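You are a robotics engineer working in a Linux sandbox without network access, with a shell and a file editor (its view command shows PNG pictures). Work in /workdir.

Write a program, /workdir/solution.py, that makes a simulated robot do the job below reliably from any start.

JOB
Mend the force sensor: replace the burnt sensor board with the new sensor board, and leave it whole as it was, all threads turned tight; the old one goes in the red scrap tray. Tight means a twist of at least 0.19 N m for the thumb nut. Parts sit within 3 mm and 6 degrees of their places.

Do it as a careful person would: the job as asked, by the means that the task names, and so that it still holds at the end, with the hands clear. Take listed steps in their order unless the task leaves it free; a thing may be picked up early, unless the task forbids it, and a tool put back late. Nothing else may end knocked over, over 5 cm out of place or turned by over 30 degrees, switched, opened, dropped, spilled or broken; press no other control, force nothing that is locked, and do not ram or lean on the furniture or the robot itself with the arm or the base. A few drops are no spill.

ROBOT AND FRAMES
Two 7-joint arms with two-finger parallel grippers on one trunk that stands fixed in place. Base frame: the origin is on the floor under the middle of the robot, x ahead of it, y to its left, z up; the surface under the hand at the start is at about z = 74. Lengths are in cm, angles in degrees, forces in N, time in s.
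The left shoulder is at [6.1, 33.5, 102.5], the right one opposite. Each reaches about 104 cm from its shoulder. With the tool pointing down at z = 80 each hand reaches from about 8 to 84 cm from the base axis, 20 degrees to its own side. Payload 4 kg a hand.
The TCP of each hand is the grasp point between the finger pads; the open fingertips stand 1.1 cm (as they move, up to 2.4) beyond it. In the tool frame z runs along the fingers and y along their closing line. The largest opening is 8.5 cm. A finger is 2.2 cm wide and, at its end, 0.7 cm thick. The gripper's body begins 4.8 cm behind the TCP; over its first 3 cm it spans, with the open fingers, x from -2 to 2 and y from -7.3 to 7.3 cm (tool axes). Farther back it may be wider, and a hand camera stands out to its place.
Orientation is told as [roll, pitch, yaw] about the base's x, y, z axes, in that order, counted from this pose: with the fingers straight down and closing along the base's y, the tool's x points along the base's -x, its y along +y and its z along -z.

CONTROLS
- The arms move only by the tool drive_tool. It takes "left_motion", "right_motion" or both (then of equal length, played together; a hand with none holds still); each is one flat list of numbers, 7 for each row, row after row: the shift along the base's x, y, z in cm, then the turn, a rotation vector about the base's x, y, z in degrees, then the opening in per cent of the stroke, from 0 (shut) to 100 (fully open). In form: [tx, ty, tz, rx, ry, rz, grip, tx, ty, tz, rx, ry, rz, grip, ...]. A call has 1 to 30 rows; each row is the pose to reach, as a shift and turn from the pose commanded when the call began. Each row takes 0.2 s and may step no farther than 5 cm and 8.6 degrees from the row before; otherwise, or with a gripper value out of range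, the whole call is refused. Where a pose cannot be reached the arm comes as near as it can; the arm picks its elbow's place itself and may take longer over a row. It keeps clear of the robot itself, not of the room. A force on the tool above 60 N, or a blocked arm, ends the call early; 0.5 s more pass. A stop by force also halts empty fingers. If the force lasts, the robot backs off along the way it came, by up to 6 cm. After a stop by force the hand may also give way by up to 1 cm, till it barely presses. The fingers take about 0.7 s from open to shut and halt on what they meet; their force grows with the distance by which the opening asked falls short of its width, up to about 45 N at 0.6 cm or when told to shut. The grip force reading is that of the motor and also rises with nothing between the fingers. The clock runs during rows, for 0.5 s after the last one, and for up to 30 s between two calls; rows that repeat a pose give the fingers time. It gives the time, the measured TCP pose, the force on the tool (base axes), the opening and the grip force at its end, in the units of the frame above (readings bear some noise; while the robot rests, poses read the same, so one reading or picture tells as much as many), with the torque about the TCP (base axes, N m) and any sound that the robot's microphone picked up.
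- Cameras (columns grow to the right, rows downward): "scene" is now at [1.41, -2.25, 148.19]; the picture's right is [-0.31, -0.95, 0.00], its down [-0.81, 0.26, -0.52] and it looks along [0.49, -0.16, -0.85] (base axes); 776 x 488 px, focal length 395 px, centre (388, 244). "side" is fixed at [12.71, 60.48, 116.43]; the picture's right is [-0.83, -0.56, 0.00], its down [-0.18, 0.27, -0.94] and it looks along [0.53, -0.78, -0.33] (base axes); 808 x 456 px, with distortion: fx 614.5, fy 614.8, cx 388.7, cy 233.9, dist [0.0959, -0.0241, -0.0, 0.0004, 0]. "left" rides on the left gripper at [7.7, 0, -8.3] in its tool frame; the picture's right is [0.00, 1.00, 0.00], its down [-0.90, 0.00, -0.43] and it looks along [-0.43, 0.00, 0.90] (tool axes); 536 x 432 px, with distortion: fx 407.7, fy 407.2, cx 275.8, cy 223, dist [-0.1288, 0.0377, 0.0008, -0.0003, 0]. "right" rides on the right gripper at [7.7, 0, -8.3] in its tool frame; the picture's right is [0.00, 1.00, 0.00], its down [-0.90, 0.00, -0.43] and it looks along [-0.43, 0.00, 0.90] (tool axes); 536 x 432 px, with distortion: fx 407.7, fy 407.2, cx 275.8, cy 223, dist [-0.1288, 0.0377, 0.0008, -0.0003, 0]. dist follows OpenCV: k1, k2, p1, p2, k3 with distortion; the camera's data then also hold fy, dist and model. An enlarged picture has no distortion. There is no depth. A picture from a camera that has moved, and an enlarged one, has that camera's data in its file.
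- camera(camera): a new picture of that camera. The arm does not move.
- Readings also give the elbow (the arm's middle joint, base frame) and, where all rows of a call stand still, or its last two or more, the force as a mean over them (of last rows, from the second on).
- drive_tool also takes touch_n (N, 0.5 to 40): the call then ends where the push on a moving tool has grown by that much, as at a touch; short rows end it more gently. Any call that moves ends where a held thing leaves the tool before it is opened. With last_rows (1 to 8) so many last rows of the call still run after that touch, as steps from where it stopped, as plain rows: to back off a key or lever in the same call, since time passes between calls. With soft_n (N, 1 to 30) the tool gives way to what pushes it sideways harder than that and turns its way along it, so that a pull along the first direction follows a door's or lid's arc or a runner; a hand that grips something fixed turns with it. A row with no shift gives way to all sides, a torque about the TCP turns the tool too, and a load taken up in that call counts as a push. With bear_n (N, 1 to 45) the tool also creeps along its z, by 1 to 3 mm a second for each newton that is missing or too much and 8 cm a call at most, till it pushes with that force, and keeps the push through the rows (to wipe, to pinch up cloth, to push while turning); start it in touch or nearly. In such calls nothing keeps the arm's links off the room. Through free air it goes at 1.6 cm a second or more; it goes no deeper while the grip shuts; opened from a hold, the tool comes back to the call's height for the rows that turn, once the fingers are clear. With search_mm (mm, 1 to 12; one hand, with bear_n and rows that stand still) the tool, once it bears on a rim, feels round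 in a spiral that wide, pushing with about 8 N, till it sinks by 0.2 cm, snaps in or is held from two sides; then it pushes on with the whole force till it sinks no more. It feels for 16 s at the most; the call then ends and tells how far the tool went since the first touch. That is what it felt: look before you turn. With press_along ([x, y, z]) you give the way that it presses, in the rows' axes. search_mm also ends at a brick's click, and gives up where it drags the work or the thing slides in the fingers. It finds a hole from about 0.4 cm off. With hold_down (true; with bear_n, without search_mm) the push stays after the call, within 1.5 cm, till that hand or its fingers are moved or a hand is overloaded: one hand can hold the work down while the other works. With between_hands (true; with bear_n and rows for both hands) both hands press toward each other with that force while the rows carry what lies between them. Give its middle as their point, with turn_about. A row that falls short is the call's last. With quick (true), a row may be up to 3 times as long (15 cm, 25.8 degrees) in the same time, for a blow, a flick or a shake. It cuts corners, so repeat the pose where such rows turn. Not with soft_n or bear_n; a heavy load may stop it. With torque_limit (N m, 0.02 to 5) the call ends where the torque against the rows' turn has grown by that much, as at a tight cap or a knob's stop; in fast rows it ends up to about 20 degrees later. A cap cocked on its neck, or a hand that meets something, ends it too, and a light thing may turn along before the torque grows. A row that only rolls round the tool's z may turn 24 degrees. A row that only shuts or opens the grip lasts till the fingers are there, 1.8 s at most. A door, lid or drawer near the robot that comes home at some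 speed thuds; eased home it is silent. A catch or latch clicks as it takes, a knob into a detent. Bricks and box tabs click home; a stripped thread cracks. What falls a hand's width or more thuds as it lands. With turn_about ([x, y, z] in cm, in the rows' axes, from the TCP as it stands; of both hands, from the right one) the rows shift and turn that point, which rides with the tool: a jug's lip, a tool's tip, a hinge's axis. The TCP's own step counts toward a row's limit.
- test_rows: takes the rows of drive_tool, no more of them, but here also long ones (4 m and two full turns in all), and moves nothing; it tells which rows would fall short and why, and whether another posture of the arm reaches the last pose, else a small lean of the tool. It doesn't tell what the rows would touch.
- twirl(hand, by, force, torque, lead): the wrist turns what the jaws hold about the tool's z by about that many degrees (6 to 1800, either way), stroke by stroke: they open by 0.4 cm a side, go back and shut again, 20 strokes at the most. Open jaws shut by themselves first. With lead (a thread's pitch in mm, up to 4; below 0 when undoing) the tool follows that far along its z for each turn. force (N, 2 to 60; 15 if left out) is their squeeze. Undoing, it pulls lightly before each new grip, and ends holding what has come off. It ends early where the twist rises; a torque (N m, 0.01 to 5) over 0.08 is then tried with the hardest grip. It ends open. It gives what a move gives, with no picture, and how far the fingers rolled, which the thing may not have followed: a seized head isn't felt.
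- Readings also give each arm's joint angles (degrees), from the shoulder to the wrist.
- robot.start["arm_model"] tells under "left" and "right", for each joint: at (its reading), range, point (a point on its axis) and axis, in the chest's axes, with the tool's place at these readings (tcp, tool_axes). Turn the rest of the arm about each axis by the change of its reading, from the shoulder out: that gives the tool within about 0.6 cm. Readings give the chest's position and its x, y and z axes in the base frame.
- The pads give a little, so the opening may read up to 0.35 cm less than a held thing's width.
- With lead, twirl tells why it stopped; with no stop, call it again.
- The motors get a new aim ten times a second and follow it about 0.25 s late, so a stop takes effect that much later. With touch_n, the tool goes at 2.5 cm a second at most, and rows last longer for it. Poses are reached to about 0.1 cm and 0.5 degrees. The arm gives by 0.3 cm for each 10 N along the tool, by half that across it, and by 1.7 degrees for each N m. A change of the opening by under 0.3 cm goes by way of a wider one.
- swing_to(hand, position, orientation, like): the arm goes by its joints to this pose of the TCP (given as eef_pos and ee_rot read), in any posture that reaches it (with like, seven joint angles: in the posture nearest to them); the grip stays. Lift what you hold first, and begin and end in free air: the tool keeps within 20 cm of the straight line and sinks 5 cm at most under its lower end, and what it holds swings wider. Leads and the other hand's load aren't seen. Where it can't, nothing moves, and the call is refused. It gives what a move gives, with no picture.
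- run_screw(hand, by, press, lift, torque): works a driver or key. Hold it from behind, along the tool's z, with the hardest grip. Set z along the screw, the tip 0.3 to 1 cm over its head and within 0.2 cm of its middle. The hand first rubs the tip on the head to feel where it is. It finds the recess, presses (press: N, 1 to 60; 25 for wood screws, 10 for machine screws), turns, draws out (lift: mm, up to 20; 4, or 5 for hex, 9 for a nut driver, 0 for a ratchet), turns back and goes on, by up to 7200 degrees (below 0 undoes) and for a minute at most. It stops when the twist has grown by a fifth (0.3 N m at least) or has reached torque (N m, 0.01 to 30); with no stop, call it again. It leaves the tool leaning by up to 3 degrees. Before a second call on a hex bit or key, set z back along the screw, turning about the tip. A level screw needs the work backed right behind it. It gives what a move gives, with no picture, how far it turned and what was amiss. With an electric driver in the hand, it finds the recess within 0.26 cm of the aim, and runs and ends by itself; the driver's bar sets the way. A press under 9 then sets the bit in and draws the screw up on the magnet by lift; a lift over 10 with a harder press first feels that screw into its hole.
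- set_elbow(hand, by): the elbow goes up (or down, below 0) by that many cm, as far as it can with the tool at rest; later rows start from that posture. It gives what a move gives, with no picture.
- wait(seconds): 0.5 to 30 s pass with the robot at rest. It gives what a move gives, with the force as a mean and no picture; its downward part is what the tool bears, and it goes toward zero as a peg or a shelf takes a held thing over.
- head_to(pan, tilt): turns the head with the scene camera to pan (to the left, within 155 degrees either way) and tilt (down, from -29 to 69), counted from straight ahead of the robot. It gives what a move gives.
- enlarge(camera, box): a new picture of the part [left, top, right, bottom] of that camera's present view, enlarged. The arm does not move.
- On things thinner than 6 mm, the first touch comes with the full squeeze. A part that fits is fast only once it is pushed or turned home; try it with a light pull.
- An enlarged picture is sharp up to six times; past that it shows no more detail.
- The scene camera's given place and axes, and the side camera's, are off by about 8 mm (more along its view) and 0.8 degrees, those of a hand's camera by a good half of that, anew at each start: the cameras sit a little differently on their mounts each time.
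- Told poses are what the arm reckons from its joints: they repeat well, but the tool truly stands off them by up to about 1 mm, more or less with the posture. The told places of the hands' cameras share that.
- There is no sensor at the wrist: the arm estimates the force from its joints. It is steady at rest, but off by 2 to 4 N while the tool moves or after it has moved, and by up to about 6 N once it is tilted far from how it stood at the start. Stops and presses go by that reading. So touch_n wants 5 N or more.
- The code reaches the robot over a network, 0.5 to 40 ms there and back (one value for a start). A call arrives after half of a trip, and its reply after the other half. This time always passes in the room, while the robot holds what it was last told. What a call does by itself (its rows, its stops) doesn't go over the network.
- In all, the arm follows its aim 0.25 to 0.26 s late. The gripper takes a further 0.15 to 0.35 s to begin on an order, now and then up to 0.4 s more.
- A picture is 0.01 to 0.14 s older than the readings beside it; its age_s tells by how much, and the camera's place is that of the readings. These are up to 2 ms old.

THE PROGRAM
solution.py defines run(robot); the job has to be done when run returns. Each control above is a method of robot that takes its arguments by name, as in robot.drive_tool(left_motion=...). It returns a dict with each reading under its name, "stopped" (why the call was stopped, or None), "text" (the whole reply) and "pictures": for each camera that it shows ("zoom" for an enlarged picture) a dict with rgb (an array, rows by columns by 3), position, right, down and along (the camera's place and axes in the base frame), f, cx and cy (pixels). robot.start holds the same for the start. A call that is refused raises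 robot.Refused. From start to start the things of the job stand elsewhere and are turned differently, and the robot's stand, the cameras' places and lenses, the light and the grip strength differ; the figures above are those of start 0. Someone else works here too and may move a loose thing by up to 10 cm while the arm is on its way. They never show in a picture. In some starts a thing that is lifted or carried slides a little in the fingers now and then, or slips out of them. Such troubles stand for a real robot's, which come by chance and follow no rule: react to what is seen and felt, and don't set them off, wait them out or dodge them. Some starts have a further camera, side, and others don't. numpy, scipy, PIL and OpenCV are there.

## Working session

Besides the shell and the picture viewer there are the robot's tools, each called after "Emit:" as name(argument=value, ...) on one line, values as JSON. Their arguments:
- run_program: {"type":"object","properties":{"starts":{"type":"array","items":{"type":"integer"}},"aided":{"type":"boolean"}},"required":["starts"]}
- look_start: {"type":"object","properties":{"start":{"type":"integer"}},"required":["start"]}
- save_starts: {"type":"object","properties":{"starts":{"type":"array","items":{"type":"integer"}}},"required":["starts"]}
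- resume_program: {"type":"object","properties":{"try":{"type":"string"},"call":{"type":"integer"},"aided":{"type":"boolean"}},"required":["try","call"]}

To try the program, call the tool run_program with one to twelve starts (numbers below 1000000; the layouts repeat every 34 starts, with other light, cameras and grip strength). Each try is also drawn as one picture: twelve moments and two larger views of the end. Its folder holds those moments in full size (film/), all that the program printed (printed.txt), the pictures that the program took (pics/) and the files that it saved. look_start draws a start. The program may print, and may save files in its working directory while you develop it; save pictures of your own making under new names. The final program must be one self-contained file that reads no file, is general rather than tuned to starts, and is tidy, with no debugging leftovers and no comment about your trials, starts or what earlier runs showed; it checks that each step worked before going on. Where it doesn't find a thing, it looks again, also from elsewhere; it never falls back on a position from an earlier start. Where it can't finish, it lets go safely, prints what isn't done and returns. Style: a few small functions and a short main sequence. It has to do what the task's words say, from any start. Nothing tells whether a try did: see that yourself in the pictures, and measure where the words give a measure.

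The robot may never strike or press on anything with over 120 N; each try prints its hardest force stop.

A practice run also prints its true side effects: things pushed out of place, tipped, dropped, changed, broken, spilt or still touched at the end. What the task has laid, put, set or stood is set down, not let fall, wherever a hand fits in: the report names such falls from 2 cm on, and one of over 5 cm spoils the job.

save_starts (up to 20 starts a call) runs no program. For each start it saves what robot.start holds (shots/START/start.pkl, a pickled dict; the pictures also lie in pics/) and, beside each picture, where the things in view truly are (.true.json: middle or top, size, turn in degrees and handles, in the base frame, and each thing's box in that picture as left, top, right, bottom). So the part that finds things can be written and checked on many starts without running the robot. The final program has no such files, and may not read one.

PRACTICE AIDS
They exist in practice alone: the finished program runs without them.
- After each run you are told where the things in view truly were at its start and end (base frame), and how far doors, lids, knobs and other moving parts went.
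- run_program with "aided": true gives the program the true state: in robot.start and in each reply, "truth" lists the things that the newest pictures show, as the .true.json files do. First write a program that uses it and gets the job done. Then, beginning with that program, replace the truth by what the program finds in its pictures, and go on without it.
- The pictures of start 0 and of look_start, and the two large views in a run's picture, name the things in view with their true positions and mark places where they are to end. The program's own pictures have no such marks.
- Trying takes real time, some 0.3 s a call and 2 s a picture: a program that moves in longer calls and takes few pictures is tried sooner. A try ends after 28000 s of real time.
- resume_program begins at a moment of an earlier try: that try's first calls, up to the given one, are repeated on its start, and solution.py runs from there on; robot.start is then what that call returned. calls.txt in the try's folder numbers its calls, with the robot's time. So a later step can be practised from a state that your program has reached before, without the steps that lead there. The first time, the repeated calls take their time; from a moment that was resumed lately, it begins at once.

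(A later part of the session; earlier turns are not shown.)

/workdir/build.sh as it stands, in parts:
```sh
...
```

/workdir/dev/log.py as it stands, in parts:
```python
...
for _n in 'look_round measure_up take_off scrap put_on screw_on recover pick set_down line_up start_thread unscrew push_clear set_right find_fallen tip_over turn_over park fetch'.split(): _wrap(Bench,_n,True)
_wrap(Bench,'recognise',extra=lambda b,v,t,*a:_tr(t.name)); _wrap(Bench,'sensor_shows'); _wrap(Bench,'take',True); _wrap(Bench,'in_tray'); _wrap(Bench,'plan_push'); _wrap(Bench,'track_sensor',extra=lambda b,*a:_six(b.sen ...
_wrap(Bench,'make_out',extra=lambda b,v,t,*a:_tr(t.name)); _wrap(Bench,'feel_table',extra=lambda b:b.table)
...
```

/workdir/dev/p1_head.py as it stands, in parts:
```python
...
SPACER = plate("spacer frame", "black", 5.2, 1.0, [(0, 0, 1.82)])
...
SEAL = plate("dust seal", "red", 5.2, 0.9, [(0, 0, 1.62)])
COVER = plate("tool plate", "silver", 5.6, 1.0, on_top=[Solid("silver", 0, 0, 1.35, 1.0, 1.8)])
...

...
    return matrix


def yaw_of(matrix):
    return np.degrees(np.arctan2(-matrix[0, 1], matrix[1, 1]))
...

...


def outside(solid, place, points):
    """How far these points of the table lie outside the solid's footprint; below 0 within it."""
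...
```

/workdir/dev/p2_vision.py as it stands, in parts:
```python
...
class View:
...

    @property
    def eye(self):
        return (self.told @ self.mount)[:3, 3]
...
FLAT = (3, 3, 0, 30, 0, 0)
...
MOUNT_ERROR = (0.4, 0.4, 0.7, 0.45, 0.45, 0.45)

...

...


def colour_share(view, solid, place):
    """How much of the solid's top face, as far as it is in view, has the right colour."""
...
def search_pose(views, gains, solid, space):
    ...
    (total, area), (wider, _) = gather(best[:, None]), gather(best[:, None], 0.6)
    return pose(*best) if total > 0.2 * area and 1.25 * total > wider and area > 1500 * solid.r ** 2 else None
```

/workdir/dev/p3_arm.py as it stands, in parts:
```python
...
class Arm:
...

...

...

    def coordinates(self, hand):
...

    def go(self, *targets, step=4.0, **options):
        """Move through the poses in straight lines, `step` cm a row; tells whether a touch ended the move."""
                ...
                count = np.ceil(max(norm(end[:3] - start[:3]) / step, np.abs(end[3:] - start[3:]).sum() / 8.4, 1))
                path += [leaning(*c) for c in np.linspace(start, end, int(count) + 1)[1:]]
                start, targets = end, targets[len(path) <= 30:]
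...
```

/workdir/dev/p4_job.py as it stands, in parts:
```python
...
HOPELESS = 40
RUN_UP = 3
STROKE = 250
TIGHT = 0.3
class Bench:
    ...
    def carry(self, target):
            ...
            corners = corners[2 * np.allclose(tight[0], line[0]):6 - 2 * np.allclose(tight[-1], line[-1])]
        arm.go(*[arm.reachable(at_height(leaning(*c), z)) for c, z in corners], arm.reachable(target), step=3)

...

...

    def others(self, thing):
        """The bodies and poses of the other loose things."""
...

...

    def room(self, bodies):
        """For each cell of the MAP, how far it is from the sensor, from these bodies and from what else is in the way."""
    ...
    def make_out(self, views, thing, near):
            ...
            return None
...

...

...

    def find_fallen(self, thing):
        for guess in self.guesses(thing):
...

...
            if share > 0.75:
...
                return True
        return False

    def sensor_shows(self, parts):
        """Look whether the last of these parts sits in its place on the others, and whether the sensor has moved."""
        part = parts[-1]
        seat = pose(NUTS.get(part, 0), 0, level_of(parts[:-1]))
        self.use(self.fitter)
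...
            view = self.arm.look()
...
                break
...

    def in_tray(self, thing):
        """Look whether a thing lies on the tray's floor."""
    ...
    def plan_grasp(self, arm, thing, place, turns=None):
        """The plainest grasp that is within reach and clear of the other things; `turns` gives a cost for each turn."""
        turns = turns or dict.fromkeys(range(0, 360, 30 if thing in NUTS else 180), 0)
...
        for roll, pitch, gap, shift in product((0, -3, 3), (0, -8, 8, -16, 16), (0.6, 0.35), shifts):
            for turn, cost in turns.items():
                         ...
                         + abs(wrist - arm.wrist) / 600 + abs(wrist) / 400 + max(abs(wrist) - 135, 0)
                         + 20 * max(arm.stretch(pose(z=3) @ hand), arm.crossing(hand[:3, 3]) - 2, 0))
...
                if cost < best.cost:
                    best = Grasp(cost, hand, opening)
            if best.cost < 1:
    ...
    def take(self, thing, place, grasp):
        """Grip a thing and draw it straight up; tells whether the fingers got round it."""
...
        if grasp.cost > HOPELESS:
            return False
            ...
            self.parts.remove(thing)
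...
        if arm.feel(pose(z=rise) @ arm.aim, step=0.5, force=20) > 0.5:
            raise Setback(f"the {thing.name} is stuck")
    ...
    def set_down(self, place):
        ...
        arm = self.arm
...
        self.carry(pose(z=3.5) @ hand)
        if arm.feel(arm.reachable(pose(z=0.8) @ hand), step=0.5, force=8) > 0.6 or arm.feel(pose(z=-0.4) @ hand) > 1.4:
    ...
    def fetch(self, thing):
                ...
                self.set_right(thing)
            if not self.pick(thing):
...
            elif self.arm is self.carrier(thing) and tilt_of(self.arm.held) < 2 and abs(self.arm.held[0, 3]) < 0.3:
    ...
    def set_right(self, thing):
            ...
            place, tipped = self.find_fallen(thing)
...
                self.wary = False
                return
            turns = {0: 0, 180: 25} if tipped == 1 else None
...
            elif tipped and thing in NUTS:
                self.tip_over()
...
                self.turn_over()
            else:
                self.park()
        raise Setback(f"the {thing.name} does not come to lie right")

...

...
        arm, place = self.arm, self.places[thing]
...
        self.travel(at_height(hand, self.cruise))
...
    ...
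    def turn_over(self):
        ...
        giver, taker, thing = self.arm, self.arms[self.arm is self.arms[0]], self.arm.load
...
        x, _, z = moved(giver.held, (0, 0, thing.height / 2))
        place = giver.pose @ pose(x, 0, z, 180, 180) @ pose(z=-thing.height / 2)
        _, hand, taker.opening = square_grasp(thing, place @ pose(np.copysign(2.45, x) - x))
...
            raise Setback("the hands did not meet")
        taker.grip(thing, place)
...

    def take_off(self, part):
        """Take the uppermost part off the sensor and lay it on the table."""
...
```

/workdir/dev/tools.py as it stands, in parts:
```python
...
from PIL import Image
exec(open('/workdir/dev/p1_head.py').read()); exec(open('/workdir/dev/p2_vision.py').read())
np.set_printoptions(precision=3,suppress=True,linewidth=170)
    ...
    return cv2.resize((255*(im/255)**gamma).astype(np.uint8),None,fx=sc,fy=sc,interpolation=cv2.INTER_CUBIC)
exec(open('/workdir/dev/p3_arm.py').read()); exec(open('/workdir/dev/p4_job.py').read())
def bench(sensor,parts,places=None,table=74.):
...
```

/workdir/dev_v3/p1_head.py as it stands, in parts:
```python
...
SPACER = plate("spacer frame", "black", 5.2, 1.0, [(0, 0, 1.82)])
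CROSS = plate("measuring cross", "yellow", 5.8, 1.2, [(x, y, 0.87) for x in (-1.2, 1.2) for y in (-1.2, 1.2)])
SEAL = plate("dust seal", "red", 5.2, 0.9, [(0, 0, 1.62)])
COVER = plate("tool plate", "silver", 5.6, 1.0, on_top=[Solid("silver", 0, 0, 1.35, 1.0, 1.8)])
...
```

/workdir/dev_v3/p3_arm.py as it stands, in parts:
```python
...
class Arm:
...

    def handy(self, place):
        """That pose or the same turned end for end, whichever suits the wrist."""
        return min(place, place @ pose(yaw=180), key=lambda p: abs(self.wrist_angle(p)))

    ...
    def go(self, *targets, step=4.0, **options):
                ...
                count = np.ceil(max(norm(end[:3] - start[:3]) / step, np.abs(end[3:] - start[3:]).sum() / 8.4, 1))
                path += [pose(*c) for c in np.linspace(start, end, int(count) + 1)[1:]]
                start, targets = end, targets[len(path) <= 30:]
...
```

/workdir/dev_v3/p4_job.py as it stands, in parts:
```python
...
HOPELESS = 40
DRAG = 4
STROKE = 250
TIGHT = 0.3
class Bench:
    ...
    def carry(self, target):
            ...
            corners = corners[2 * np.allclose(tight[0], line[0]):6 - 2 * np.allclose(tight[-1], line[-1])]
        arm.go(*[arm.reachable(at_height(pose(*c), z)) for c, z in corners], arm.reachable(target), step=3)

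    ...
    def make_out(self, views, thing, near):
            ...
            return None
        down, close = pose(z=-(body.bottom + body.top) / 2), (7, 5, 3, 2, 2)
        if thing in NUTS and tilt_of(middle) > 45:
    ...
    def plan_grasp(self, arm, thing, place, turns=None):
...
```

View /workdir/v/a.png

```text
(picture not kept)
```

```bash
cd /workdir && mkdir -p dev_v3 && cp dev/p*.py dev_v3/ && cp solution.py dev_v3/solution.py && python3 - <<'E'
from ed import *
edit('p1_head.py',
('''CROSS = plate("measuring cross", "yellow", 5.8, 1.2, [(x, y, 0.87) for x in (-1.2, 1.2) for y in (-1.2, 1.2)])
''','''CROSS = plate("measuring cross", "yellow", 5.8, 1.2, [(x, y, 0.9) for x in (-1.3, 1.3) for y in (-1.3, 1.3)],
              [Solid("orange", 0.28, 0.16, 0.02, 1.2, 1.2, x) for x in (-1.3, 1.3)])
'''),
('''def yaw_of(matrix):''','''def leaning(x, y, z, yaw, *lean):
    """The upright pose, leant by a rotation vector about the base's x and y."""
    matrix = pose(x, y, z, yaw)
    matrix[:3, :3] = Rotation.from_rotvec([*lean, 0], degrees=True).as_matrix() @ matrix[:3, :3]
    return matrix


def yaw_of(matrix):'''))
edit('p2_vision.py',('total > wider and','1.25 * total > wider and'))
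swap('p3_arm.py','    def coordinates(self, hand):','    def go(self','''    def coordinates(self, hand):
        """The arguments of leaning(), with a yaw that has its break where the wrist's range ends."""
        axis = np.array([-hand[1, 2], hand[0, 2]])
        lean, wrist = tilt_of(hand) * axis / max(norm(axis), 1e-9), self.wrist_angle(hand)
        yaw = yaw_of(leaning(0, 0, 0, 0, *-lean) @ hand)
        return np.array([*hand[:3, 3], wrist + (yaw - wrist) % 360, *lean])

''')
edit('p3_arm.py',('path += [pose(*c) for c','path += [leaning(*c) for c'))
edit('p4_job.py',
('at_height(pose(*c), z)','at_height(leaning(*c), z)'),
('DRAG = 4\n',''),
('''    def room(self, bodies):''','''    def obstacles(self, thing):
        return np.vstack([moved(place, hull_points(solid)) for solid, place in self.surroundings(thing)])

    def room(self, bodies):'''),
('''        obstacles = np.vstack([moved(at, hull_points(solid)) for solid, at in self.surroundings(thing)])
        turns = turns or dict.fromkeys(range(0, 360, 30 if thing in NUTS else 180), 0)
        shifts = np.array([0, -1, 1]) * (0.4 if thing in NUTS else 1.2)
        best = Grasp(np.inf, None, None)
''','''        turns = turns or dict.fromkeys(range(0, 360, 30 if thing in NUTS else 180), 0)
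        shifts = (0, -0.4, 0.4) if thing in NUTS else (0, -1.2, 1.2, -2.4, 2.4)
        best, obstacles = Grasp(np.inf, None, None), self.obstacles(thing)
'''),
('''arm.crossing(hand[:3, 3]) - 2, 0)
                         + HOPELESS * (clearance(hand, opening, obstacles) < 0.2))
                if cost < best.cost:
''','''arm.crossing(hand[:3, 3]) - 2, 0))
                if cost < best.cost and clearance(hand, opening, obstacles) < 0.2:
                    cost += HOPELESS
                if cost < best.cost:
'''),
('''        hand = arm.reachable(arm.handy(place) @ pose(yaw=yaw_of(arm.held)) @ inv(arm.held))
''','''        hand = arm.reachable(arm.handy(place, arm.wrist / 3) @ pose(yaw=yaw_of(arm.held)) @ inv(arm.held))
'''),
('''            if not self.pick(thing):
                self.drag_clear(thing)''','''            if not self.pick(thing):
                self.push_clear(thing)'''),
)
edit('p3_arm.py',('''    def handy(self, place):
        """That pose or the same turned end for end, whichever suits the wrist."""
        return min(place, place @ pose(yaw=180), key=lambda p: abs(self.wrist_angle(p)))''','''    def handy(self, place, wrist=0):
        """That pose or the same turned end for end, whichever brings the wrist nearer to that angle."""
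        return min(place, place @ pose(yaw=180), key=lambda p: abs(self.wrist_angle(p) - wrist))'''))
swap('p4_job.py','        down, close = pose(z=-(body.bottom','    def find_fallen','''        middle = middle @ pose(z=-(body.bottom + body.top) / 2)
        share, place, tipped = self.nut_lies(views, middle) if thing in NUTS else self.plate_lies(views, thing, middle)
        return (place, tipped) if share > 0.57 else None

    def plate_lies(self, views, thing, rough):
        starts = [rough, at_height(upright(rough), self.table)] + [rough @ pose(roll=roll) for roll in (-10, 10)]
        place, share = best_fit(views, thing.solids[-1:], starts, (0.5, 0.5, 0.3, 5, 3, 3), reaches=CLOSE)
        marks = thing.solids[:-1]
        return share, place, 2 * bool(marks and edge_share(views, marks, place) < 0.4)

    def nut_lies(self, views, rough):
        middle, down = moved(rough, (0, 0, 1.1)), pose(z=-1.1)
        ends = [pose(*middle, np.degrees(np.arctan2(rough[1, 2], rough[0, 2])), pitch) @ down for pitch in (-90, 90)]
        lying, lying_share = best_fit(views, [KNURL, COLLAR], ends, (0.3, 0.3, 0.3, 0, 2, 6), reaches=CLOSE)
        place, share = fit(views, [KNURL], pose(*middle) @ down, (0.3, 0.3, 0.3, 0, 0, 0), reaches=CLOSE)
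        if lying_share + (tilt_of(rough) - 45) / 300 > share:
            yaw = np.degrees(np.arctan2(-lying[1, 2], -lying[0, 2]))
            return lying_share, pose(*moved(lying, (0, 0, 1.1)), yaw) @ down, 1
        sunk = np.clip(self.table - place[2, 3], 0, COLLAR.top)
        return share, place, 2 * (edge_share(views, [raised(COLLAR, KNURL.top)], place) + sunk / 2 > 0.3)

''')
edit('p2_vision.py',('''def colour_share(view''','''def edge_share(views, solids, place):
    """How much of these solids' edges the pictures show just there."""
    return fit(views, solids, place, (0.04, 0.04, 0.04, 0, 0, 0), reaches=(3, 2))[1]


def colour_share(view'''),('MOUNT_ERROR = (0.4','CLOSE = (7, 5, 3, 2, 2)\nMOUNT_ERROR = (0.4'))
swap('p4_job.py','    def sensor_shows(self','    def in_tray','''    def track_sensor(self, view, parts):
        """Note where a picture shows the sensor, with or without the last of these parts; tells whether it does."""
        for search, solids in product((False, True), (sensor_solids(parts), sensor_solids(parts[:-1]))):
            uppermost = [solid for solid in solids if solid.a > 1][:1]
            starts = candidates(view, uppermost, self.table, self.sensor, least=0.2) if search else []
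            sensor, share = best_fit([view], solids, [self.sensor] + starts)
            if share > 0.75:
                self.sensor = self.arm.handy(sensor, self.arm.wrist_angle(self.sensor))
                return True
        return False

    def sensor_shows(self, parts):
        """Look whether the last of these parts sits in its place on the others, and whether the sensor has moved."""
        part = parts[-1]
        seat = pose(NUTS.get(part, 0), 0, level_of(parts[:-1]))
        self.use(self.fitter)
        for rise in (0, 10, 0):
            before = self.sensor
            self.travel(at_height(before @ seat, self.cruise + rise) @ pose(1))
            view = self.arm.look()
            if self.track_sensor(view, parts) and apart(before, self.sensor) < 1 and not rise:
                break
        seat = self.sensor @ seat
        place, share = fit([view], part.solids, seat, (0.3, 0.3, 0, 3, 0, 0), reaches=CLOSE)
        return colour_share(view, part.solids[-1], seat) > 0.5 and share > 0.5 and apart(place, seat) < 0.25

''')
swap('p4_job.py','            tilt, lowest = tilt_of(place), moved(place','    @property\n    def front','''            if tilt_of(place) < 5 and place[2, 3] < self.table + 0.55 and not tipped:
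                self.wary = False
                return
            turns = {0: 0, 180: 25} if tipped == 1 else None
            steep = tilt_of(place) > (45 if self.on_sensor(thing, place) else 25)
            if steep or not self.take(thing, place, self.plan_grasp(self.arm, thing, place, turns)):
                self.push_clear(thing)
            elif tipped and thing in NUTS:
                self.tip_over()
            elif tipped and max(tilt_of(place), tilt_of(self.arm.held)) < 4:
                self.turn_over()
            else:
                self.park()
        raise Setback(f"the {thing.name} does not come to lie right")

    def plan_push(self, thing, place):
        """The push that gains most room for a thing with the fingers clear of all else: cost, hand, way, length."""
        body, room, obstacles = thing.solids[-1], self.room(self.others(thing)).clip(max=2), self.obstacles(thing)
        rim, pushes = moved(place, outline(body.a, body.b, body.r, body.bottom)[0]), []
        for contact, length, turn in product(rim[::2], (3, 6, 9, 13), (0, 90)):
            yaw = np.degrees(np.arctan2(*(place[1::-1, 3] - contact[1::-1])))
            way = moved(pose(yaw=yaw), (1, 0, 0))
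            height = max(contact[2], self.table) + 0.3 + fingertip(0)
            hand = self.arm.handy(pose(*(contact - RUN_UP * way)[:2], height, yaw + turn))
            gains = np.diff(at_cells(room, rim + np.arange(length + 1)[:, None, None] * way).mean(1))
            free = min(clearance(pose(*step * way) @ hand, 0, obstacles) for step in range(RUN_UP + length + 1))
            cost = 0.02 * length - gains.sum() - 4 * gains.clip(max=0).sum() + 3 * max(0.3 - free, 0)
            pushes.append((cost + 2 * (clearance(hand, 0, rim) < 0.5), hand, way, length))
        return min(pushes, key=lambda push: push[0])

    def push_clear(self, thing):
        """With shut fingers, push a thing that they cannot get round off what it leans on and into the open."""
        arm, place = self.arm, self.places[thing]
        _, hand, way, length = self.plan_push(thing, place)
        arm.opening = 0.1
        self.travel(at_height(hand, self.cruise))
        if arm.feel(arm.reachable(hand), step=0.5):
            arm.go(pose(z=0.4) @ arm.aim)
        left = arm.feel(arm.reachable(pose(*(RUN_UP + length) * way) @ arm.aim), step=0.5, force=7)
        arm.go(arm.reachable(pose(*-0.3 * way) @ at_height(arm.aim, self.cruise)), step=2)
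        self.places[thing] = pose(*max(length - left, 0) * way) @ place
        self.wary |= thing in NUTS

''')
edit('p4_job.py',('STROKE = 250','RUN_UP = 3\nSTROKE = 250'),
('''        arm, on_studs = self.arm, apart(place, self.sensor) < 9 and place[2, 3] > self.table + 2
''','''        arm, on_studs = self.arm, self.on_sensor(thing, place)
'''),
('''        lowest = moved(place, hull_points(thing.solids[-1]))[:, 2].min()
        rise = max(self.table + STUD_TOP + 0.8 - lowest, 1) if on_studs else 3
''','''        rise = max(self.table + STUD_TOP + 0.8 - lowest_of(thing, place), 1) if on_studs else 3
'''),
('''    def others(self, thing):''','''    def on_sensor(self, thing, place):
        return apart(place, self.sensor) < 9 and lowest_of(thing, place) > self.table + 1.8

    def others(self, thing):'''),
('''        giver.travel(self.front @ pose(yaw=-90 * giver.sign, pitch=-90), self.front[2, 3])
''','''        meeting = self.front @ pose(yaw=-90 * giver.sign, pitch=-90)
        giver.travel(upright(meeting), meeting[2, 3])
        giver.go(meeting)
        if norm(giver.pose - meeting) > 0.5:
            raise Setback("the hands do not get to where they are to meet")
'''),
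('''        taker.go(hand @ pose(z=8))
        if taker.feel(hand, step=0.5, force=8) > 0.3:
''','''        taker.go(upright(hand @ pose(z=25)), hand @ pose(z=8))
        if norm(taker.pose - hand @ pose(z=8)) > 0.5 or taker.feel(hand, step=0.5, force=8) > 0.3:
'''))
edit('p1_head.py',('''def outside(solid''','''def lowest_of(thing, place):
    return moved(place, hull_points(thing.solids[-1]))[:, 2].min()


def outside(solid'''))
edit('log.py',('drag_clear','push_clear'),("_wrap(Bench,'in_tray')","_wrap(Bench,'in_tray'); _wrap(Bench,'plan_push'); _wrap(Bench,'track_sensor',extra=lambda b,*a:_six(b.sensor))"))
E
cat > t.py <<'E'
exec(open('dev/tools.py').read())
import ast
_fit=fit; SH=[]
def fit(*a,**k):
    r=_fit(*a,**k); SH.append(round(float(r[1]*100))); return r
T={t.name:t for t in FULL+[BOARD]}
for f in sorted(glob.glob('runs/019_*/log.txt')):
    run=f.split('/')[1]; b=None; parts=list(FULL); last_t=None; n=0
    for l in open(f):
        m=re.search(r'  calibrate.*-> \[([^\]]*)\]',l)
        if m: S=pose(*map(float,m[1].split()))
        m=re.search(r'>> (take_off|put_on|screw_on|scrap) +(.*)',l)
        if m:
            t=T[m[2].strip()]; NEW=[BOARD]+FULL[1:]
            parts=[] if m[1]=='scrap' else NEW[:NEW.index(t)] if m[1]!='take_off' else FULL[:5]+FULL[6:] if t==NUT else FULL[:min(FULL.index(t),5)]
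        m=re.search(r'#(\d+) +make_out +\[,*\] (.*) -> (None|\[\[([^\]]*)\],(\w+)\]) (.*)',l)
        if not m or m[3]=='None': continue
        p=np.array(m[4].split(),float); tr=ast.literal_eval(m[6])
        if not tr: continue
        tr=min(tr,key=lambda t:norm(np.array(t[0][:2])-p[:2])); c=int(m[1])
        if last_t and norm(np.array(tr[0])-last_t[0])<1 and abs(tr[2]-last_t[2])<5: continue
        last_t=tr; n+=1
        if run=='019_start12' and 170<c<560: continue
        b=b or fake(run); b.sensor=S; b.table=S[2,3]; b.parts=parts; b.places={TRAY:b.places[TRAY]}; SH.clear()
        r=b.make_out([shot(run,k) for k in (c-6,c-4,c-2,c)],T[m[2]],pose(*p))
        want=0 if tr[2]<45 or (m[2] in (SEAL.name,SPACER.name,BURNT.name)) else 1 if tr[2]<135 and 'nut' in m[2] else 2
        bad=r is None or r[1]!=want or (want==1 and abs(wrap(yaw_of(r[0])-p[3]))>20) or (want!=1 and abs(tilt_of(r[0])-min(tr[2],180-tr[2]))>4)
        if bad or 'cross' in m[2] or n%4==0: print('BAD' if bad else '   ',run[9:],c,m[2][-5:],r and (six(r[0]).round().tolist()[2:],int(r[1])),SH,tr[1:])
E
python3 t.py
```

```text
    12 163 b nut ([74.0, -100.0, 0.0, 0.0], 1) [74, 94, 60] (170.0, 90)
    12 581 b nut ([74.0, -0.0, 0.0, 0.0], 0) [51, 52, 97, 0] (-76.0, 0)
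BAD 12 694 plate ([74.0, -81.0, -1.0, -6.0], 0) [85, 84, 87, 83, 94] (-81.0, 0)
    12 748 board ([76.0, -91.0, 0.0, -1.0], 0) [89, 41, 89, 89] (-91.0, 0)
    12 848 board ([75.0, 91.0, -6.0, -3.0], 2) [93, 94, 93, 93, 0] (92.0, 173)
    12 992 cross ([74.0, 92.0, -0.0, 0.0], 0) [94, 94, 94, 94, 93] (92.0, 0)
BAD 12 1087 b nut None [] (-139.0, 0)
    16 305 board ([74.0, -90.0, -0.0, 1.0], 2) [99, 99, 99, 99, 0] (90.0, 180)
    16 414 board ([75.0, -77.0, -0.0, -15.0], 2) [94, 93, 92, 94, 0] (-77.0, 165)
    16 498 board ([75.0, 100.0, -9.0, -8.0], 2) [95, 94, 95, 96, 0] (101.0, 168)
    16 672 plate ([75.0, 88.0, 0.0, 0.0], 2) [93, 93, 92, 93, 8] (-92.0, 180)
    18 213 b nut ([74.0, -0.0, 0.0, 0.0], 0) [50, 51, 93, 0] (57.0, 0)
BAD 18 232 plate ([75.0, 68.0, -0.0, 6.0], 2) [81, 78, 80, 81, 1] (-111.0, 180)
    18 376 board ([83.0, -85.0, -0.0, 0.0], 0) [93, 29, 93, 93, 100] (-85.0, 0)
    18 564 plate ([74.0, -92.0, 1.0, -4.0], 0) [86, 86, 86, 86, 91] (89.0, 0)
    20 212 cross ([79.0, -89.0, 0.0, 1.0], 0) [94, 39, 94, 94, 96] (-89.0, 0)
    20 240 cross ([76.0, -66.0, -0.0, 22.0], 0) [90, 32, 90, 90, 72] (-66.0, 22)
    20 301 cross ([75.0, -65.0, -1.0, 3.0], 0) [94, 94, 94, 94, 92] (-65.0, 3)
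    20 346 cross ([75.0, -76.0, 0.0, 4.0], 0) [95, 95, 95, 95, 94] (-76.0, 4)
    20 368 cross ([74.0, -89.0, 0.0, -1.0], 0) [95, 95, 95, 95, 90] (-89.0, 0)
    20 420 board ([74.0, -88.0, 3.0, -2.0], 0) [74, 74, 72, 73] (-87.0, 0)
    20 558 board ([77.0, -71.0, -11.0, 33.0], 0) [89, 32, 58, 88, 97] (103.0, 35)
    20 663 board ([75.0, -59.0, -8.0, 3.0], 0) [92, 92, 92, 92, 100] (121.0, 9)
    20 1011  seal ([76.0, 90.0, 0.0, -59.0], 0) [86, 22, 53, 56] (90.0, 121)
BAD 20 1076  seal None [56, 22, 32, 44] (91.0, 90)
    20 1156  seal ([74.0, 78.0, -0.0, -0.0], 0) [94, 95, 96, 92] (78.0, 0)
    21 216 b nut ([74.0, -0.0, 0.0, 0.0], 0) [51, 57, 96, 0] (78.0, 0)
    21 266 cross ([75.0, -94.0, 1.0, 13.0], 2) [96, 96, 96, 96, 21] (-94.0, 167)
BAD 21 296 cross None [25, 22, 20, 27, 24] (-91.0, 180)
BAD 21 317 frame None [24, 22, 27, 24] (-91.0, 23)
BAD 21 347 frame None [23, 24, 20, 25] (-92.0, 17)
    22 290 board ([74.0, 68.0, 0.0, -1.0], 0) [98, 98, 98, 98, 100] (68.0, 0)
    24 264 board ([74.0, 88.0, -0.0, -1.0], 0) [99, 99, 99, 99] (-92.0, 0)
    24 436  seal ([74.0, -84.0, 1.0, -1.0], 0) [89, 90, 89, 89] (-84.0, 180)
BAD 24 508 b nut None [46, 44, 55, 10] (87.0, 0)
```

```bash
cd /workdir && cat > t2.py <<'E'
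exec(open('mo.py').read().split("if __name__")[0])
P={COVER:(54.5,-7.5,74,90),NUT:(64.2,10.6,74),N2:(44.2,2.1,74)}
S=(64.54,-.1,73.93,-90.1)
case('019_start21',296,CROSS,FULL[:2],S,P)
P[CROSS]=(54.2,2.5,74,89)
for c in (317,332): case('019_start21',c,SPACER,FULL[:1],S,P)
for run,c,S in (('019_start12',694,(69.47,-5.07,74,-90)),('019_start18',232,(54.53,0,74,89.5)),('019_start18',564,(54.53,0,74,89.5))):
    vs,r=case(run,c,COVER,FULL[:4],S)
    for sol in (COVER.solids[-1:],COVER.solids):
        q,s=_fit(vs,sol,upright(r[0]),(0.5,0.5,0.3,5,0,0),reaches=CLOSE); print(six(q),s)
grid([draw(v,COVER.solids,r[0],1) for v in vs],2)
E
python3 t2.py; grep -h "make_out.*tool plate" runs/019_start21/log.txt | sed 's/  */ /g' | head -2
```

```text
019_start21 296  cross ([54.1, 2.5, 73.9, 89.0, 0.2, 0.2], 2) [0.96, 0.96, 0.96, 0.96, 0.23] /a 0.63 w/a 0.37 a 51800 it 46 ([54.2, 2.5, 74.6], -91.0, 180)] 2.0
019_start21 317  frame ([57.4, -0.1, 74.9, 88.3, 0.7, 23.8], 0) [0.74, 0.71, 0.73, 0.79] /a 0.91 w/a 0.80 a 39442 it 44 ([57.6, 0.0, 75.5], -91.0, 23)] 2.5
019_start21 332  frame ([57.5, 0.0, 74.8, 90.4, -0.8, 16.8], 0) [0.83, 0.76, 0.79, 0.81] /a 0.91 w/a 0.78 a 39029 it 43 ([57.7, 0.1, 75.5], -90.0, 21)] 2.0
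019_start12 694  plate ([61.8, -5.0, 73.9, -81.0, -0.4, -3.6], 0) [0.84, 0.84, 0.85, 0.84, 0.95] /a 0.95 w/a 0.70 a 48485 it 42 ([61.9, -4.9, 74.9], -81.0, 0)] 1.8
[ 61.836  -4.941  73.929 -81.238   0.      0.   ] 0.8461538461538461
[ 61.84   -4.939  73.945 -81.25    0.      0.   ] 0.8853046594982079
019_start18 232  plate ([46.3, 7.8, 74.7, 68.0, -0.2, 5.3], 2) [0.81, 0.78, 0.81, 0.82, 0.01] /a 0.95 w/a 0.68 a 54804 it 43 ([46.4, 7.7, 74.9], -111.0, 180)] 1.6
[46.399  7.76  74.663 68.041  0.     0.   ] 0.7863924050632911
[46.398  7.76  74.665 68.036  0.     0.   ] 0.5985576923076923
019_start18 564  plate ([49.6, 19.1, 73.9, -92.0, 0.6, -3.6], 0) [0.86, 0.86, 0.86, 0.86, 0.91] /a 0.96 w/a 0.69 a 52090 it 51 ([49.7, 19.1, 74.9], 89.0, 0)] 1.8
[ 49.675  19.121  73.873 -91.724   0.      0.   ] 0.8681318681318682
[ 49.676  19.119  73.856 -91.792   0.      0.   ] 0.9020310633213859
 500.5 #236 make_out [,,,] tool plate -> [[55.54 -7.91 73.83 96.96 0.23 0.04],0] [([55.5, -7.8, 74.9], -83.0, 0)]
```

```bash
cd /workdir && python3 - <<'E'
from ed import *
swap('p4_job.py','        starts = [rough, at_height(upright(rough)','        marks = thing.solids[:-1]','''        body, marks = thing.solids[-1:], thing.solids[:-1]
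        starts = [rough @ pose(roll=roll) for roll in (0, -10, 10)]
        place, share = best_fit(views, body, starts, (0.5, 0.5, 0.3, 5, 3, 3), reaches=CLOSE)
        starts = [upright(place), at_height(upright(rough), self.table)]
        level, level_share = best_fit(views, body, starts, (0.5, 0.5, 0.3, 5, 0, 0), reaches=CLOSE)
        if level_share > share - 0.05:
            place, share = level, level_share
''')
edit('p4_job.py',('        marks = thing.solids[:-1]\n        return','        return'))
E
cat > dev/t5.py <<'E'


# ---- DEV: repeated drops of the new board
def _run(robot):
    rng=np.random.default_rng(int(abs(sum(robot.start['left_joint angles']))*100))
    b=Bench(robot); attempt(b,b.look_round); attempt(b,b.measure_up)
    def flip():
        b.fetch(BOARD); b.turn_over(); b.wary=True; b.set_right(BOARD)
    attempt(b,flip,tries=1); attempt(b,b.recover)
    for k in range(5):
        if not attempt(b,b.fetch,BOARD,tries=2): break
        a=b.arm; y=rng.uniform(3,7)*rng.choice([1,1,1,-1]); x=rng.uniform(-6,6); yaw=rng.normal()*20
        P=pose(-y,x,0)@b.sensor@pose(0,0,14.3 if abs(y)<7 else 8,yaw)
        b.travel(P); _log('DROP',x,y,yaw); a.load=None; a.set_opening(7); b.places[BOARD]=P
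        b.wary=True
        if not attempt(b,lambda:(setattr(b,'wary',True),b.set_right(BOARD)),tries=2): print('FAILED'); break
    attempt(b,b.recover)
E
./build.sh log t5
```

```text
1357 solution.py
```

Emit:
run_program(starts=[12,18,20,16], aided=true)

```text
start 12: the program ran to its end; ended at 638 s after 306 calls; force stops 0; side effects: none; picture: runs/021_start12/film.png
truly, at the start (base frame, cm): new sensor board middle [61.8, -29.5, 74.5], turned -3.0 degrees; spacer frame middle [69.5, -5.0, 78.5], turned -90.0 degrees; measuring cross middle [69.5, -5.0, 79.6], turned -90.0 degrees; dust seal middle [69.5, -5.0, 80.6], turned -90.0 degrees; tool plate middle [69.5, -5.0, 82.0], turned -90.0 degrees; thumb nut middle [69.5, -1.2, 83.0], turned -90.0 degrees; thumb nut middle [69.5, -8.8, 83.0], turned -90.0 degrees; burnt sensor board middle [69.5, -5.0, 77.5], turned -90.0 degrees; red scrap tray top [81.0, 25.0, 74.4], turned -90.0 degrees; tennis ball middle [74.7, -26.1, 77.7], turned -89.0 degrees; sensor housing middle [69.5, -5.0, 78.5], turned -90.0 degrees; white dish middle [74.7, -26.1, 75.2], turned -89.0 degrees; red scrap tray middle [81.0, 25.0, 75.5], turned -90.0 degrees
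truly, at the end (base frame, cm): new sensor board middle [50.4, 1.4, 74.5], turned -148.0 degrees; spacer frame middle [69.5, -5.0, 78.5], turned -90.0 degrees; measuring cross middle [69.5, -5.0, 79.6], turned -90.0 degrees; dust seal middle [69.5, -5.0, 80.6], turned -90.0 degrees; tool plate middle [69.5, -5.0, 82.0], turned -90.0 degrees; thumb nut middle [69.5, -1.2, 83.0], turned -90.0 degrees; thumb nut middle [69.5, -8.8, 83.0], turned -90.0 degrees; burnt sensor board middle [69.5, -5.0, 77.5], turned -90.0 degrees; red scrap tray top [81.0, 25.0, 74.4], turned -90.0 degrees
385s #169 Setback: the new sensor board slipped out of the fingers
600s #288 Setback: the new sensor board slipped out of the fingers
632s #304 Setback: the new sensor board slipped out of the fingers
632s #304 FAILED
real 643

start 18: the program ran to its end; ended at 928 s after 457 calls; force stops 0; side effects: none; picture: runs/021_start18/film.png
truly, at the start (base frame, cm): new sensor board middle [56.5, -16.5, 74.5], turned -34.0 degrees; spacer frame middle [54.5, 0.0, 78.5], turned -90.0 degrees; measuring cross middle [54.5, 0.0, 79.6], turned -90.0 degrees; dust seal middle [54.5, 0.0, 80.6], turned -90.0 degrees; tool plate middle [54.5, 0.0, 82.0], turned -90.0 degrees; thumb nut middle [54.5, 3.8, 83.0], turned -90.0 degrees; thumb nut middle [54.5, -3.8, 83.0], turned -90.0 degrees; burnt sensor board middle [54.5, 0.0, 77.5], turned -90.0 degrees; red scrap tray top [66.0, 30.0, 74.4], turned -90.0 degrees; sensor housing middle [54.5, 0.0, 78.5], turned -90.0 degrees; red scrap tray middle [66.0, 30.0, 75.5], turned -90.0 degrees
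truly, at the end (base frame, cm): new sensor board middle [46.4, 0.0, 74.5], turned 91.0 degrees; spacer frame middle [54.6, 0.0, 78.5], turned -90.0 degrees; measuring cross middle [54.6, 0.0, 79.6], turned -90.0 degrees; dust seal middle [54.6, 0.0, 80.6], turned -90.0 degrees; tool plate middle [54.6, 0.0, 82.0], turned -90.0 degrees; thumb nut middle [54.5, 3.8, 83.0], turned -89.0 degrees; thumb nut middle [54.6, -3.8, 83.0], turned -89.0 degrees; burnt sensor board middle [54.6, 0.0, 77.5], turned -90.0 degrees; red scrap tray top [66.0, 30.0, 74.4], turned -90.0 degrees; red scrap tray middle [66.0, 30.0, 75.5], turned -90.0 degrees; tennis ball middle [71.2, -34.2, 77.7], turned -91.0 degrees
629s #293 Setback: no good hold on the new sensor board
816s #397 Setback: no good hold on the new sensor board
923s #455 Setback: no good hold on the new sensor board
real 1101

start 20: the program ran to its end; ended at 400 s after 189 calls; force stops 0; side effects: none; picture: runs/021_start20/film.png
truly, at the start (base frame, cm): new sensor board middle [77.3, -24.2, 74.5], turned -149.0 degrees; spacer frame middle [69.5, -10.0, 78.5], turned -90.0 degrees; measuring cross middle [69.5, -10.0, 79.6], turned -90.0 degrees; dust seal middle [69.5, -10.0, 80.6], turned -90.0 degrees; tool plate middle [69.5, -10.0, 82.0], turned -90.0 degrees; thumb nut middle [69.5, -6.2, 83.0], turned -90.0 degrees; thumb nut middle [69.5, -13.8, 83.0], turned -90.0 degrees; burnt sensor board middle [69.5, -10.0, 77.5], turned -90.0 degrees; red scrap tray top [81.0, 20.0, 74.4], turned -90.0 degrees; sensor housing middle [69.5, -10.0, 78.5], turned -90.0 degrees; tennis ball middle [79.6, -44.0, 77.7], turned -64.0 degrees
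truly, at the end (base frame, cm): new sensor board middle [62.9, -8.4, 76.9], turned -83.0 degrees; spacer frame middle [69.5, -10.0, 78.5], turned -90.0 degrees; measuring cross middle [69.5, -10.0, 79.6], turned -90.0 degrees; dust seal middle [69.5, -10.0, 80.6], turned -90.0 degrees; tool plate middle [69.5, -10.0, 82.0], turned -90.0 degrees; thumb nut middle [69.5, -6.2, 83.0], turned -90.0 degrees; thumb nut middle [69.5, -13.8, 83.0], turned -90.0 degrees; burnt sensor board middle [69.5, -10.0, 77.5], turned -90.0 degrees; red scrap tray top [81.0, 20.0, 74.4], turned -90.0 degrees
136s #51 Setback: the new sensor board slipped out of the fingers
279s #126 Setback: the new sensor board is nowhere to be seen
394s #187 Setback: the new sensor board is nowhere to be seen
394s #187 FAILED
real 427

start 16: the program ran to its end; ended at 784 s after 361 calls; force stops 0; side effects: none; picture: runs/021_start16/film.png
truly, at the start (base frame, cm): new sensor board middle [75.0, -12.7, 74.5], turned 14.0 degrees; spacer frame middle [64.5, 0.0, 78.5], turned -90.0 degrees; measuring cross middle [64.5, 0.0, 79.6], turned -90.0 degrees; dust seal middle [64.5, 0.0, 80.6], turned -90.0 degrees; tool plate middle [64.5, 0.0, 82.0], turned -90.0 degrees; thumb nut middle [64.5, 3.8, 83.0], turned -90.0 degrees; thumb nut middle [64.5, -3.8, 83.0], turned -90.0 degrees; burnt sensor board middle [64.5, 0.0, 77.5], turned -90.0 degrees; red scrap tray top [76.0, 30.0, 74.4], turned -90.0 degrees; sensor housing middle [64.5, 0.0, 78.5], turned -90.0 degrees; tennis ball middle [73.4, -25.8, 77.7], turned -71.0 degrees
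truly, at the end (base frame, cm): new sensor board middle [56.6, 1.2, 74.5], turned -93.0 degrees; spacer frame middle [64.5, 0.0, 78.5], turned -90.0 degrees; measuring cross middle [64.5, 0.0, 79.6], turned -90.0 degrees; dust seal middle [64.5, 0.0, 80.6], turned -90.0 degrees; tool plate middle [64.5, 0.0, 82.0], turned -90.0 degrees; thumb nut middle [64.5, 3.8, 83.0], turned -90.0 degrees; thumb nut middle [64.5, -3.8, 83.0], turned -90.0 degrees; burnt sensor board middle [64.5, 0.0, 77.5], turned -90.0 degrees; red scrap tray top [76.0, 30.0, 74.4], turned -90.0 degrees
245s #97 Setback: the new sensor board slipped out of the fingers
662s #302 Setback: no good hold on the new sensor board
779s #359 Setback: no good hold on the new sensor board
real 854
```

```bash
cd /workdir && cat > ev.sh <<'E'
#!/bin/bash
# ev.sh run from to : events only
W=${W:-150} ./lg.sh $1 ${2:-0} ${3:-99999} XXXX | grep -E "DROP|!!|make_out|plan_push|turn_over|tip_over|>> take |reach|blocked|limit" | sed -E 's/ 0\. 0\. \]/]/g; s/new b //; s/\[\] //'
E
chmod +x ev.sh; for s in 12 20; do echo == $s; ./ev.sh 021_start$s; done; echo == 18; ./ev.sh 021_start18 0 295
```

```text
== 12
#34 >> take [ 61.7 -29.5 74.0 -3.1] G(0.0 [ 61.7 -29.5 76.1 176.8] 7.0)
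#38 >> turn_over 
#64 make_out -> [[ 51.9 -17.0 73.9 -91.0]2] [([52.0 -17.0 74.5] -91.0 180)]
#64 >> take [ 51.9 -17.0 73.9 -91.0] G(0.2 [ 51.9 -17.0 76.1 -91.0] 7.0)
#68 >> turn_over 
#96 make_out -> [[ 51.8 -17.0 74.0 -90.6]0] [([51.9 -17.0 74.5] 90.0 0)]
#102 >> take [ 51.8 -17.0 74.0 89.3] G(0.2 [ 51.8 -17.0 76.1 -90.6] 7.0)
#107 DROP -0.309164909620708 -4.9775350770744 -0.0039898859464742
#118 make_out -> [[ 87.5 -13.2 74.0 9.6]0] [([87.5 -13.1 74.5] 10.0 0)]
#122 >> take [ 87.5 -13.2 74.0 9.5] G(12.0 [ 84.6 -13.7 76.4 -170.4 16. 0. ] 7.0)
#135 >> take [ 62.6 -25.1 74.0 89.7] G(0.2 [ 62.6 -25.1 76.1 -90.2] 7.0)
#140 DROP -2.077767140435556 4.0431280189252 8.39471091692559
#151 make_out -> [[ 57.4 -8.7 73.9 -71.7]2] [([57.5 -8.8 74.5] 108.0 180)]
#151 >> take [ 57.4 -8.7 73.9 -71.7] G(0.3 [ 57.4 -8.7 76.1 -71.7] 7.0)
#155 >> turn_over 
#169 !! Setback: the slipped out of the fingers
#182 make_out -> [[51.4 -1.3 73.9 29.9]0] [([51.5 -1.3 74.5] 30.0 0)]
#187 >> take [51.5 -1.3 74.0 29.3] G(0.0 [ 51.5 -1.3 76.1 -150.6] 7.0)
#192 DROP -4.0729927327411 6.45815925390823 -9.39262806753768
#203 make_out -> [[ 63.1 -9.2 74.7 -98.0 2. 12.3]0] [([63.1 -9.2 75.2] 83.0 13)]
#203 >> take [ 63.1 -9.2 74.7 -98.0 2. 12.3] G(8.6 [ 62.3 -10.9 77. -98.0 18. 12.3] 7.0)
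#223 make_out -> [[ 62.7 -25.0 73.9 89.6]0] [([62.8 -25.0 74.5] 90.0 0)]
#227 >> take [ 62.7 -25.0 74.0 89.5] G(0.2 [ 62.7 -25.0 76.1 -90.4] 7.0)
#232 DROP 2.19051648529885 -4.13820841697454 -10.12534146040785
#244 make_out -> [[87.0 -9.2 74.0 58.7]0] [([87.1 -9.2 74.5] 59.0 0)]
#246 >> take [87.0 -9.1 74.0 58.4] G(71.3 [ 85.4 -11.6 76.5 -121.5 16. 3. ] 7.0)
#246 plan_push [87.0 -9.1 74.0 58.4] -> [0.0[ 91.5 -1.9 76.7 -121.5][-0.5 -0.8 0. ]3] 
#247 drive r 3 [90.7 -2.7 88.2] [23.1 25.9 -116.2] w 0.0 29.6 j [14 2 39] right hand out of reach approached as far as the arm can: row 3 (row 3: join
#254 >> take [ 85.1 -12.1 74.0 60.4] G(28.9 [ 83.6 -14.6 76.5 -119.5 16. 3. ] 7.0)
#267 >> take [ 62.7 -25.0 74.0 89.2] G(0.2 [ 62.7 -25.0 76.1 -90.7] 7.0)
#272 DROP 5.286408163234495 3.547054772251987 -4.35246225516147
#283 make_out -> [[57.4 5.7 73.9 47.1]2] [([57.5 5.8 74.5] 47.0 180)]
#283 >> take [57.4 5.7 73.9 47.1] G(0.3 [57.4 5.7 76.1 47.1] 7.0)
#287 >> turn_over 
#288 !! Setback: the slipped out of the fingers
#299 make_out -> [[50.6 0.9 73.9 32.0]2] [([50.7 1.0 74.5] -148.0 180)]
#299 >> take [50.6 0.9 73.9 32.0] G(0.4 [ 50.6 0.9 76.1 -147.9] 7.0)
#303 >> turn_over 
#304 !! Setback: the slipped out of the fingers
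#304 !! FAILED
== 20
#34 >> take [ 77.3 -24.2 73.9 31.0] G(0.1 [ 77.3 -24.2 76.1 -148.9] 7.0)
#38 >> turn_over 
#51 !! Setback: the slipped out of the fingers
#59 >> take [50.1 0.7 73.9 50.2] G(0.0 [ 50.1 0.7 76.1 -129.7] 7.0)
#64 DROP 0.1869823724608104 5.718347087237105 15.46354651540862
#75 make_out -> None [([62.9 -8.4 76.9] -83.0 90)]
#83 make_out -> None [([62.9 -8.4 76.9] -83.0 90)]
#91 make_out -> None [([62.9 -8.4 76.9] -83.0 90)]
#99 make_out -> None [([62.9 -8.4 76.9] -83.0 90)]
#109 make_out -> None [([62.9 -8.4 76.9] -83.0 90)]
#117 make_out -> None [([62.9 -8.4 76.9] -83.0 90)]
#126 make_out -> None [([62.9 -8.4 76.9] -83.0 90)]
#126 !! Setback: the is nowhere to be seen
#137 make_out -> None [([62.9 -8.4 76.9] -83.0 90)]
#145 make_out -> None [([62.9 -8.4 76.9] -83.0 90)]
#153 make_out -> None [([62.9 -8.4 76.9] -83.0 90)]
#161 make_out -> None [([62.9 -8.4 76.9] -83.0 90)]
#170 make_out -> None [([62.9 -8.4 76.9] -83.0 90)]
#178 make_out -> None [([62.9 -8.4 76.9] -83.0 90)]
#187 make_out -> None [([62.9 -8.4 76.9] -83.0 90)]
#187 !! Setback: the is nowhere to be seen
#187 !! FAILED
== 18
#33 >> take [ 56.5 -16.4 73.9 145.7] G(0.0 [ 56.5 -16.4 76.1 145.7] 7.0)
#37 >> turn_over 
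#65 make_out -> [[ 49.9 18.9 73.9 -91.4]2] [([49.9 19.0 74.5] 89.0 180)]
#65 >> take [ 49.9 18.9 73.9 -91.4] G(0.2 [49.9 18.9 76.1 88.5] 7.0)
#69 >> turn_over 
#98 make_out -> [[ 49.8 19.0 73.9 -91.4]0] [([49.8 19.1 74.5] -91.0 0)]
#104 >> take [49.8 19.0 73.9 88.4] G(0.2 [49.8 19.0 76.1 88.4] 7.0)
#109 DROP -3.90415980215146 3.835294296564173 3.212227756690494
#120 make_out -> [[ 43.3 -3.2 73.9 -74.3]2] [([43.4 -3.3 74.5] -75.0 180)]
#120 >> take [ 43.3 -3.2 73.9 -74.3] G(0.2 [ 43.3 -3.2 76.1 -74.3] 7.0)
#124 >> turn_over 
#152 make_out -> [[49.5 20.4 73.9 88.8]0] [([49.6 20.4 74.5] -90.0 0)]
#156 >> take [49.5 20.4 73.9 88.7] G(0.2 [49.5 20.4 76.1 88.7] 7.0)
#161 DROP -1.463260069412294 4.99414823334985 7.9497483872947
#172 make_out -> [[ 37.0 -10.5 73.9 -21.0]0] [([37.0 -10.6 74.5] -21.0 0)]
#176 >> take [ 37. -10.5 73.9 158.5] G(0.1 [ 37. -10.5 76.1 158.5] 7.0)
#190 >> take [49.7 19.0 73.9 89.0] G(0.2 [49.7 19.0 76.1 89.0] 7.0)
#195 DROP -0.7872647225035 6.73185004211702 0.618404992772366
#206 make_out -> [[ 47.7 -0.8 74.6 88.0 -0.4 -12.7]0] [([47.6 -0.9 75.1] 89.0 12)]
#206 >> take [ 47.7 -0.8 74.6 88.0 -0.4 -12.7] G(40.1 [ 47.2 -0.8 76.7 88.0 -0.4 -12.7] 7.0)
#206 plan_push [ 47.7 -0.8 74.6 88.0 -0.4 -12.7] -> [-0.5[48.0 7.6 77.3 88.1][-0.0 -1. 0. ]13] 
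#221 make_out -> [[ 47.7 -0.8 74.6 87.8 -0.8 -12.3]0] [([47.6 -0.9 75.1] 89.0 12)]
#221 >> take [ 47.7 -0.8 74.6 87.8 -0.8 -12.3] G(40.1 [ 47.3 -0.8 76.7 87.8 -0.8 -12.3] 7.0)
#221 plan_push [ 47.7 -0.8 74.6 87.8 -0.8 -12.3] -> [-0.5[48.0 7.6 77.3 88.0][-0.0 -1. 0. ]13] 
#236 make_out -> [[ 47.8 -0.9 74.6 88.3 0.1 -13.6]0] [([47.6 -0.9 75.1] 89.0 12)]
#236 >> take [ 47.8 -0.9 74.6 88.3 0.1 -13.6] G(40.1 [ 47.3 -0.8 76.8 88.3 0.1 -13.6] 7.0)
#236 plan_push [ 47.8 -0.9 74.6 88.3 0.1 -13.6] -> [-0.6[ 51.2 -7.9 77.9 -153.9][-0.4 0.9 0. ]6] 
#250 make_out -> [[47.1 -0.4 73.9 88.5]0] [([47.1 -0.5 74.5] 89.0 0)]
#252 >> take [47.1 -0.4 73.9 88.9] G(40.1 [47.1 -0.4 76.1 88.9] 7.0)
#252 plan_push [47.1 -0.4 73.9 88.9] -> [-0.3[48.3 -8.7 76.6 98.4][-0.1 0.9 0. ]9] 
#259 >> take [47.0 -0.1 73.9 88.2] G(40.2 [47.0 -0.1 76.1 88.2] 7.0)
#259 plan_push [47.0 -0.1 73.9 88.2] -> [-0.3[48.2 -8.5 76.6 97.7][-0.1 0.9 0. ]9] 
#266 >> take [47.0 -0.1 73.9 88.1] G(40.1 [47.0 -0.1 76.1 88.1] 7.0)
#266 plan_push [47.0 -0.1 73.9 88.1] -> [-0.3[48.2 -8.5 76.6 97.6][-0.1 0.9 0. ]9] 
#273 >> take [47.1 -0.1 73.9 88.2] G(40.2 [47.1 -0.1 76.1 88.2] 7.0)
#273 plan_push [47.1 -0.1 73.9 88.2] -> [-0.3[48.2 -8.5 76.6 97.6][-0.1 0.9 0. ]9] 
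#280 >> take [47.0 -0.1 73.9 88.2] G(40.1 [47.0 -0.1 76.1 88.2] 7.0)
#280 plan_push [47.0 -0.1 73.9 88.2] -> [-0.3[48.2 -8.5 76.6 97.7][-0.1 0.9 0. ]9] 
#287 >> take [47.0 -0.0 73.9 88.4] G(40.1 [47.0 -0.0 76.1 88.4] 7.0)
#287 plan_push [47.0 -0.0 73.9 88.4] -> [-0.3[48.2 -8.3 76.6 97.9][-0.1 0.9 0. ]9] 
#293 !! Setback: no good hold on the new b
```

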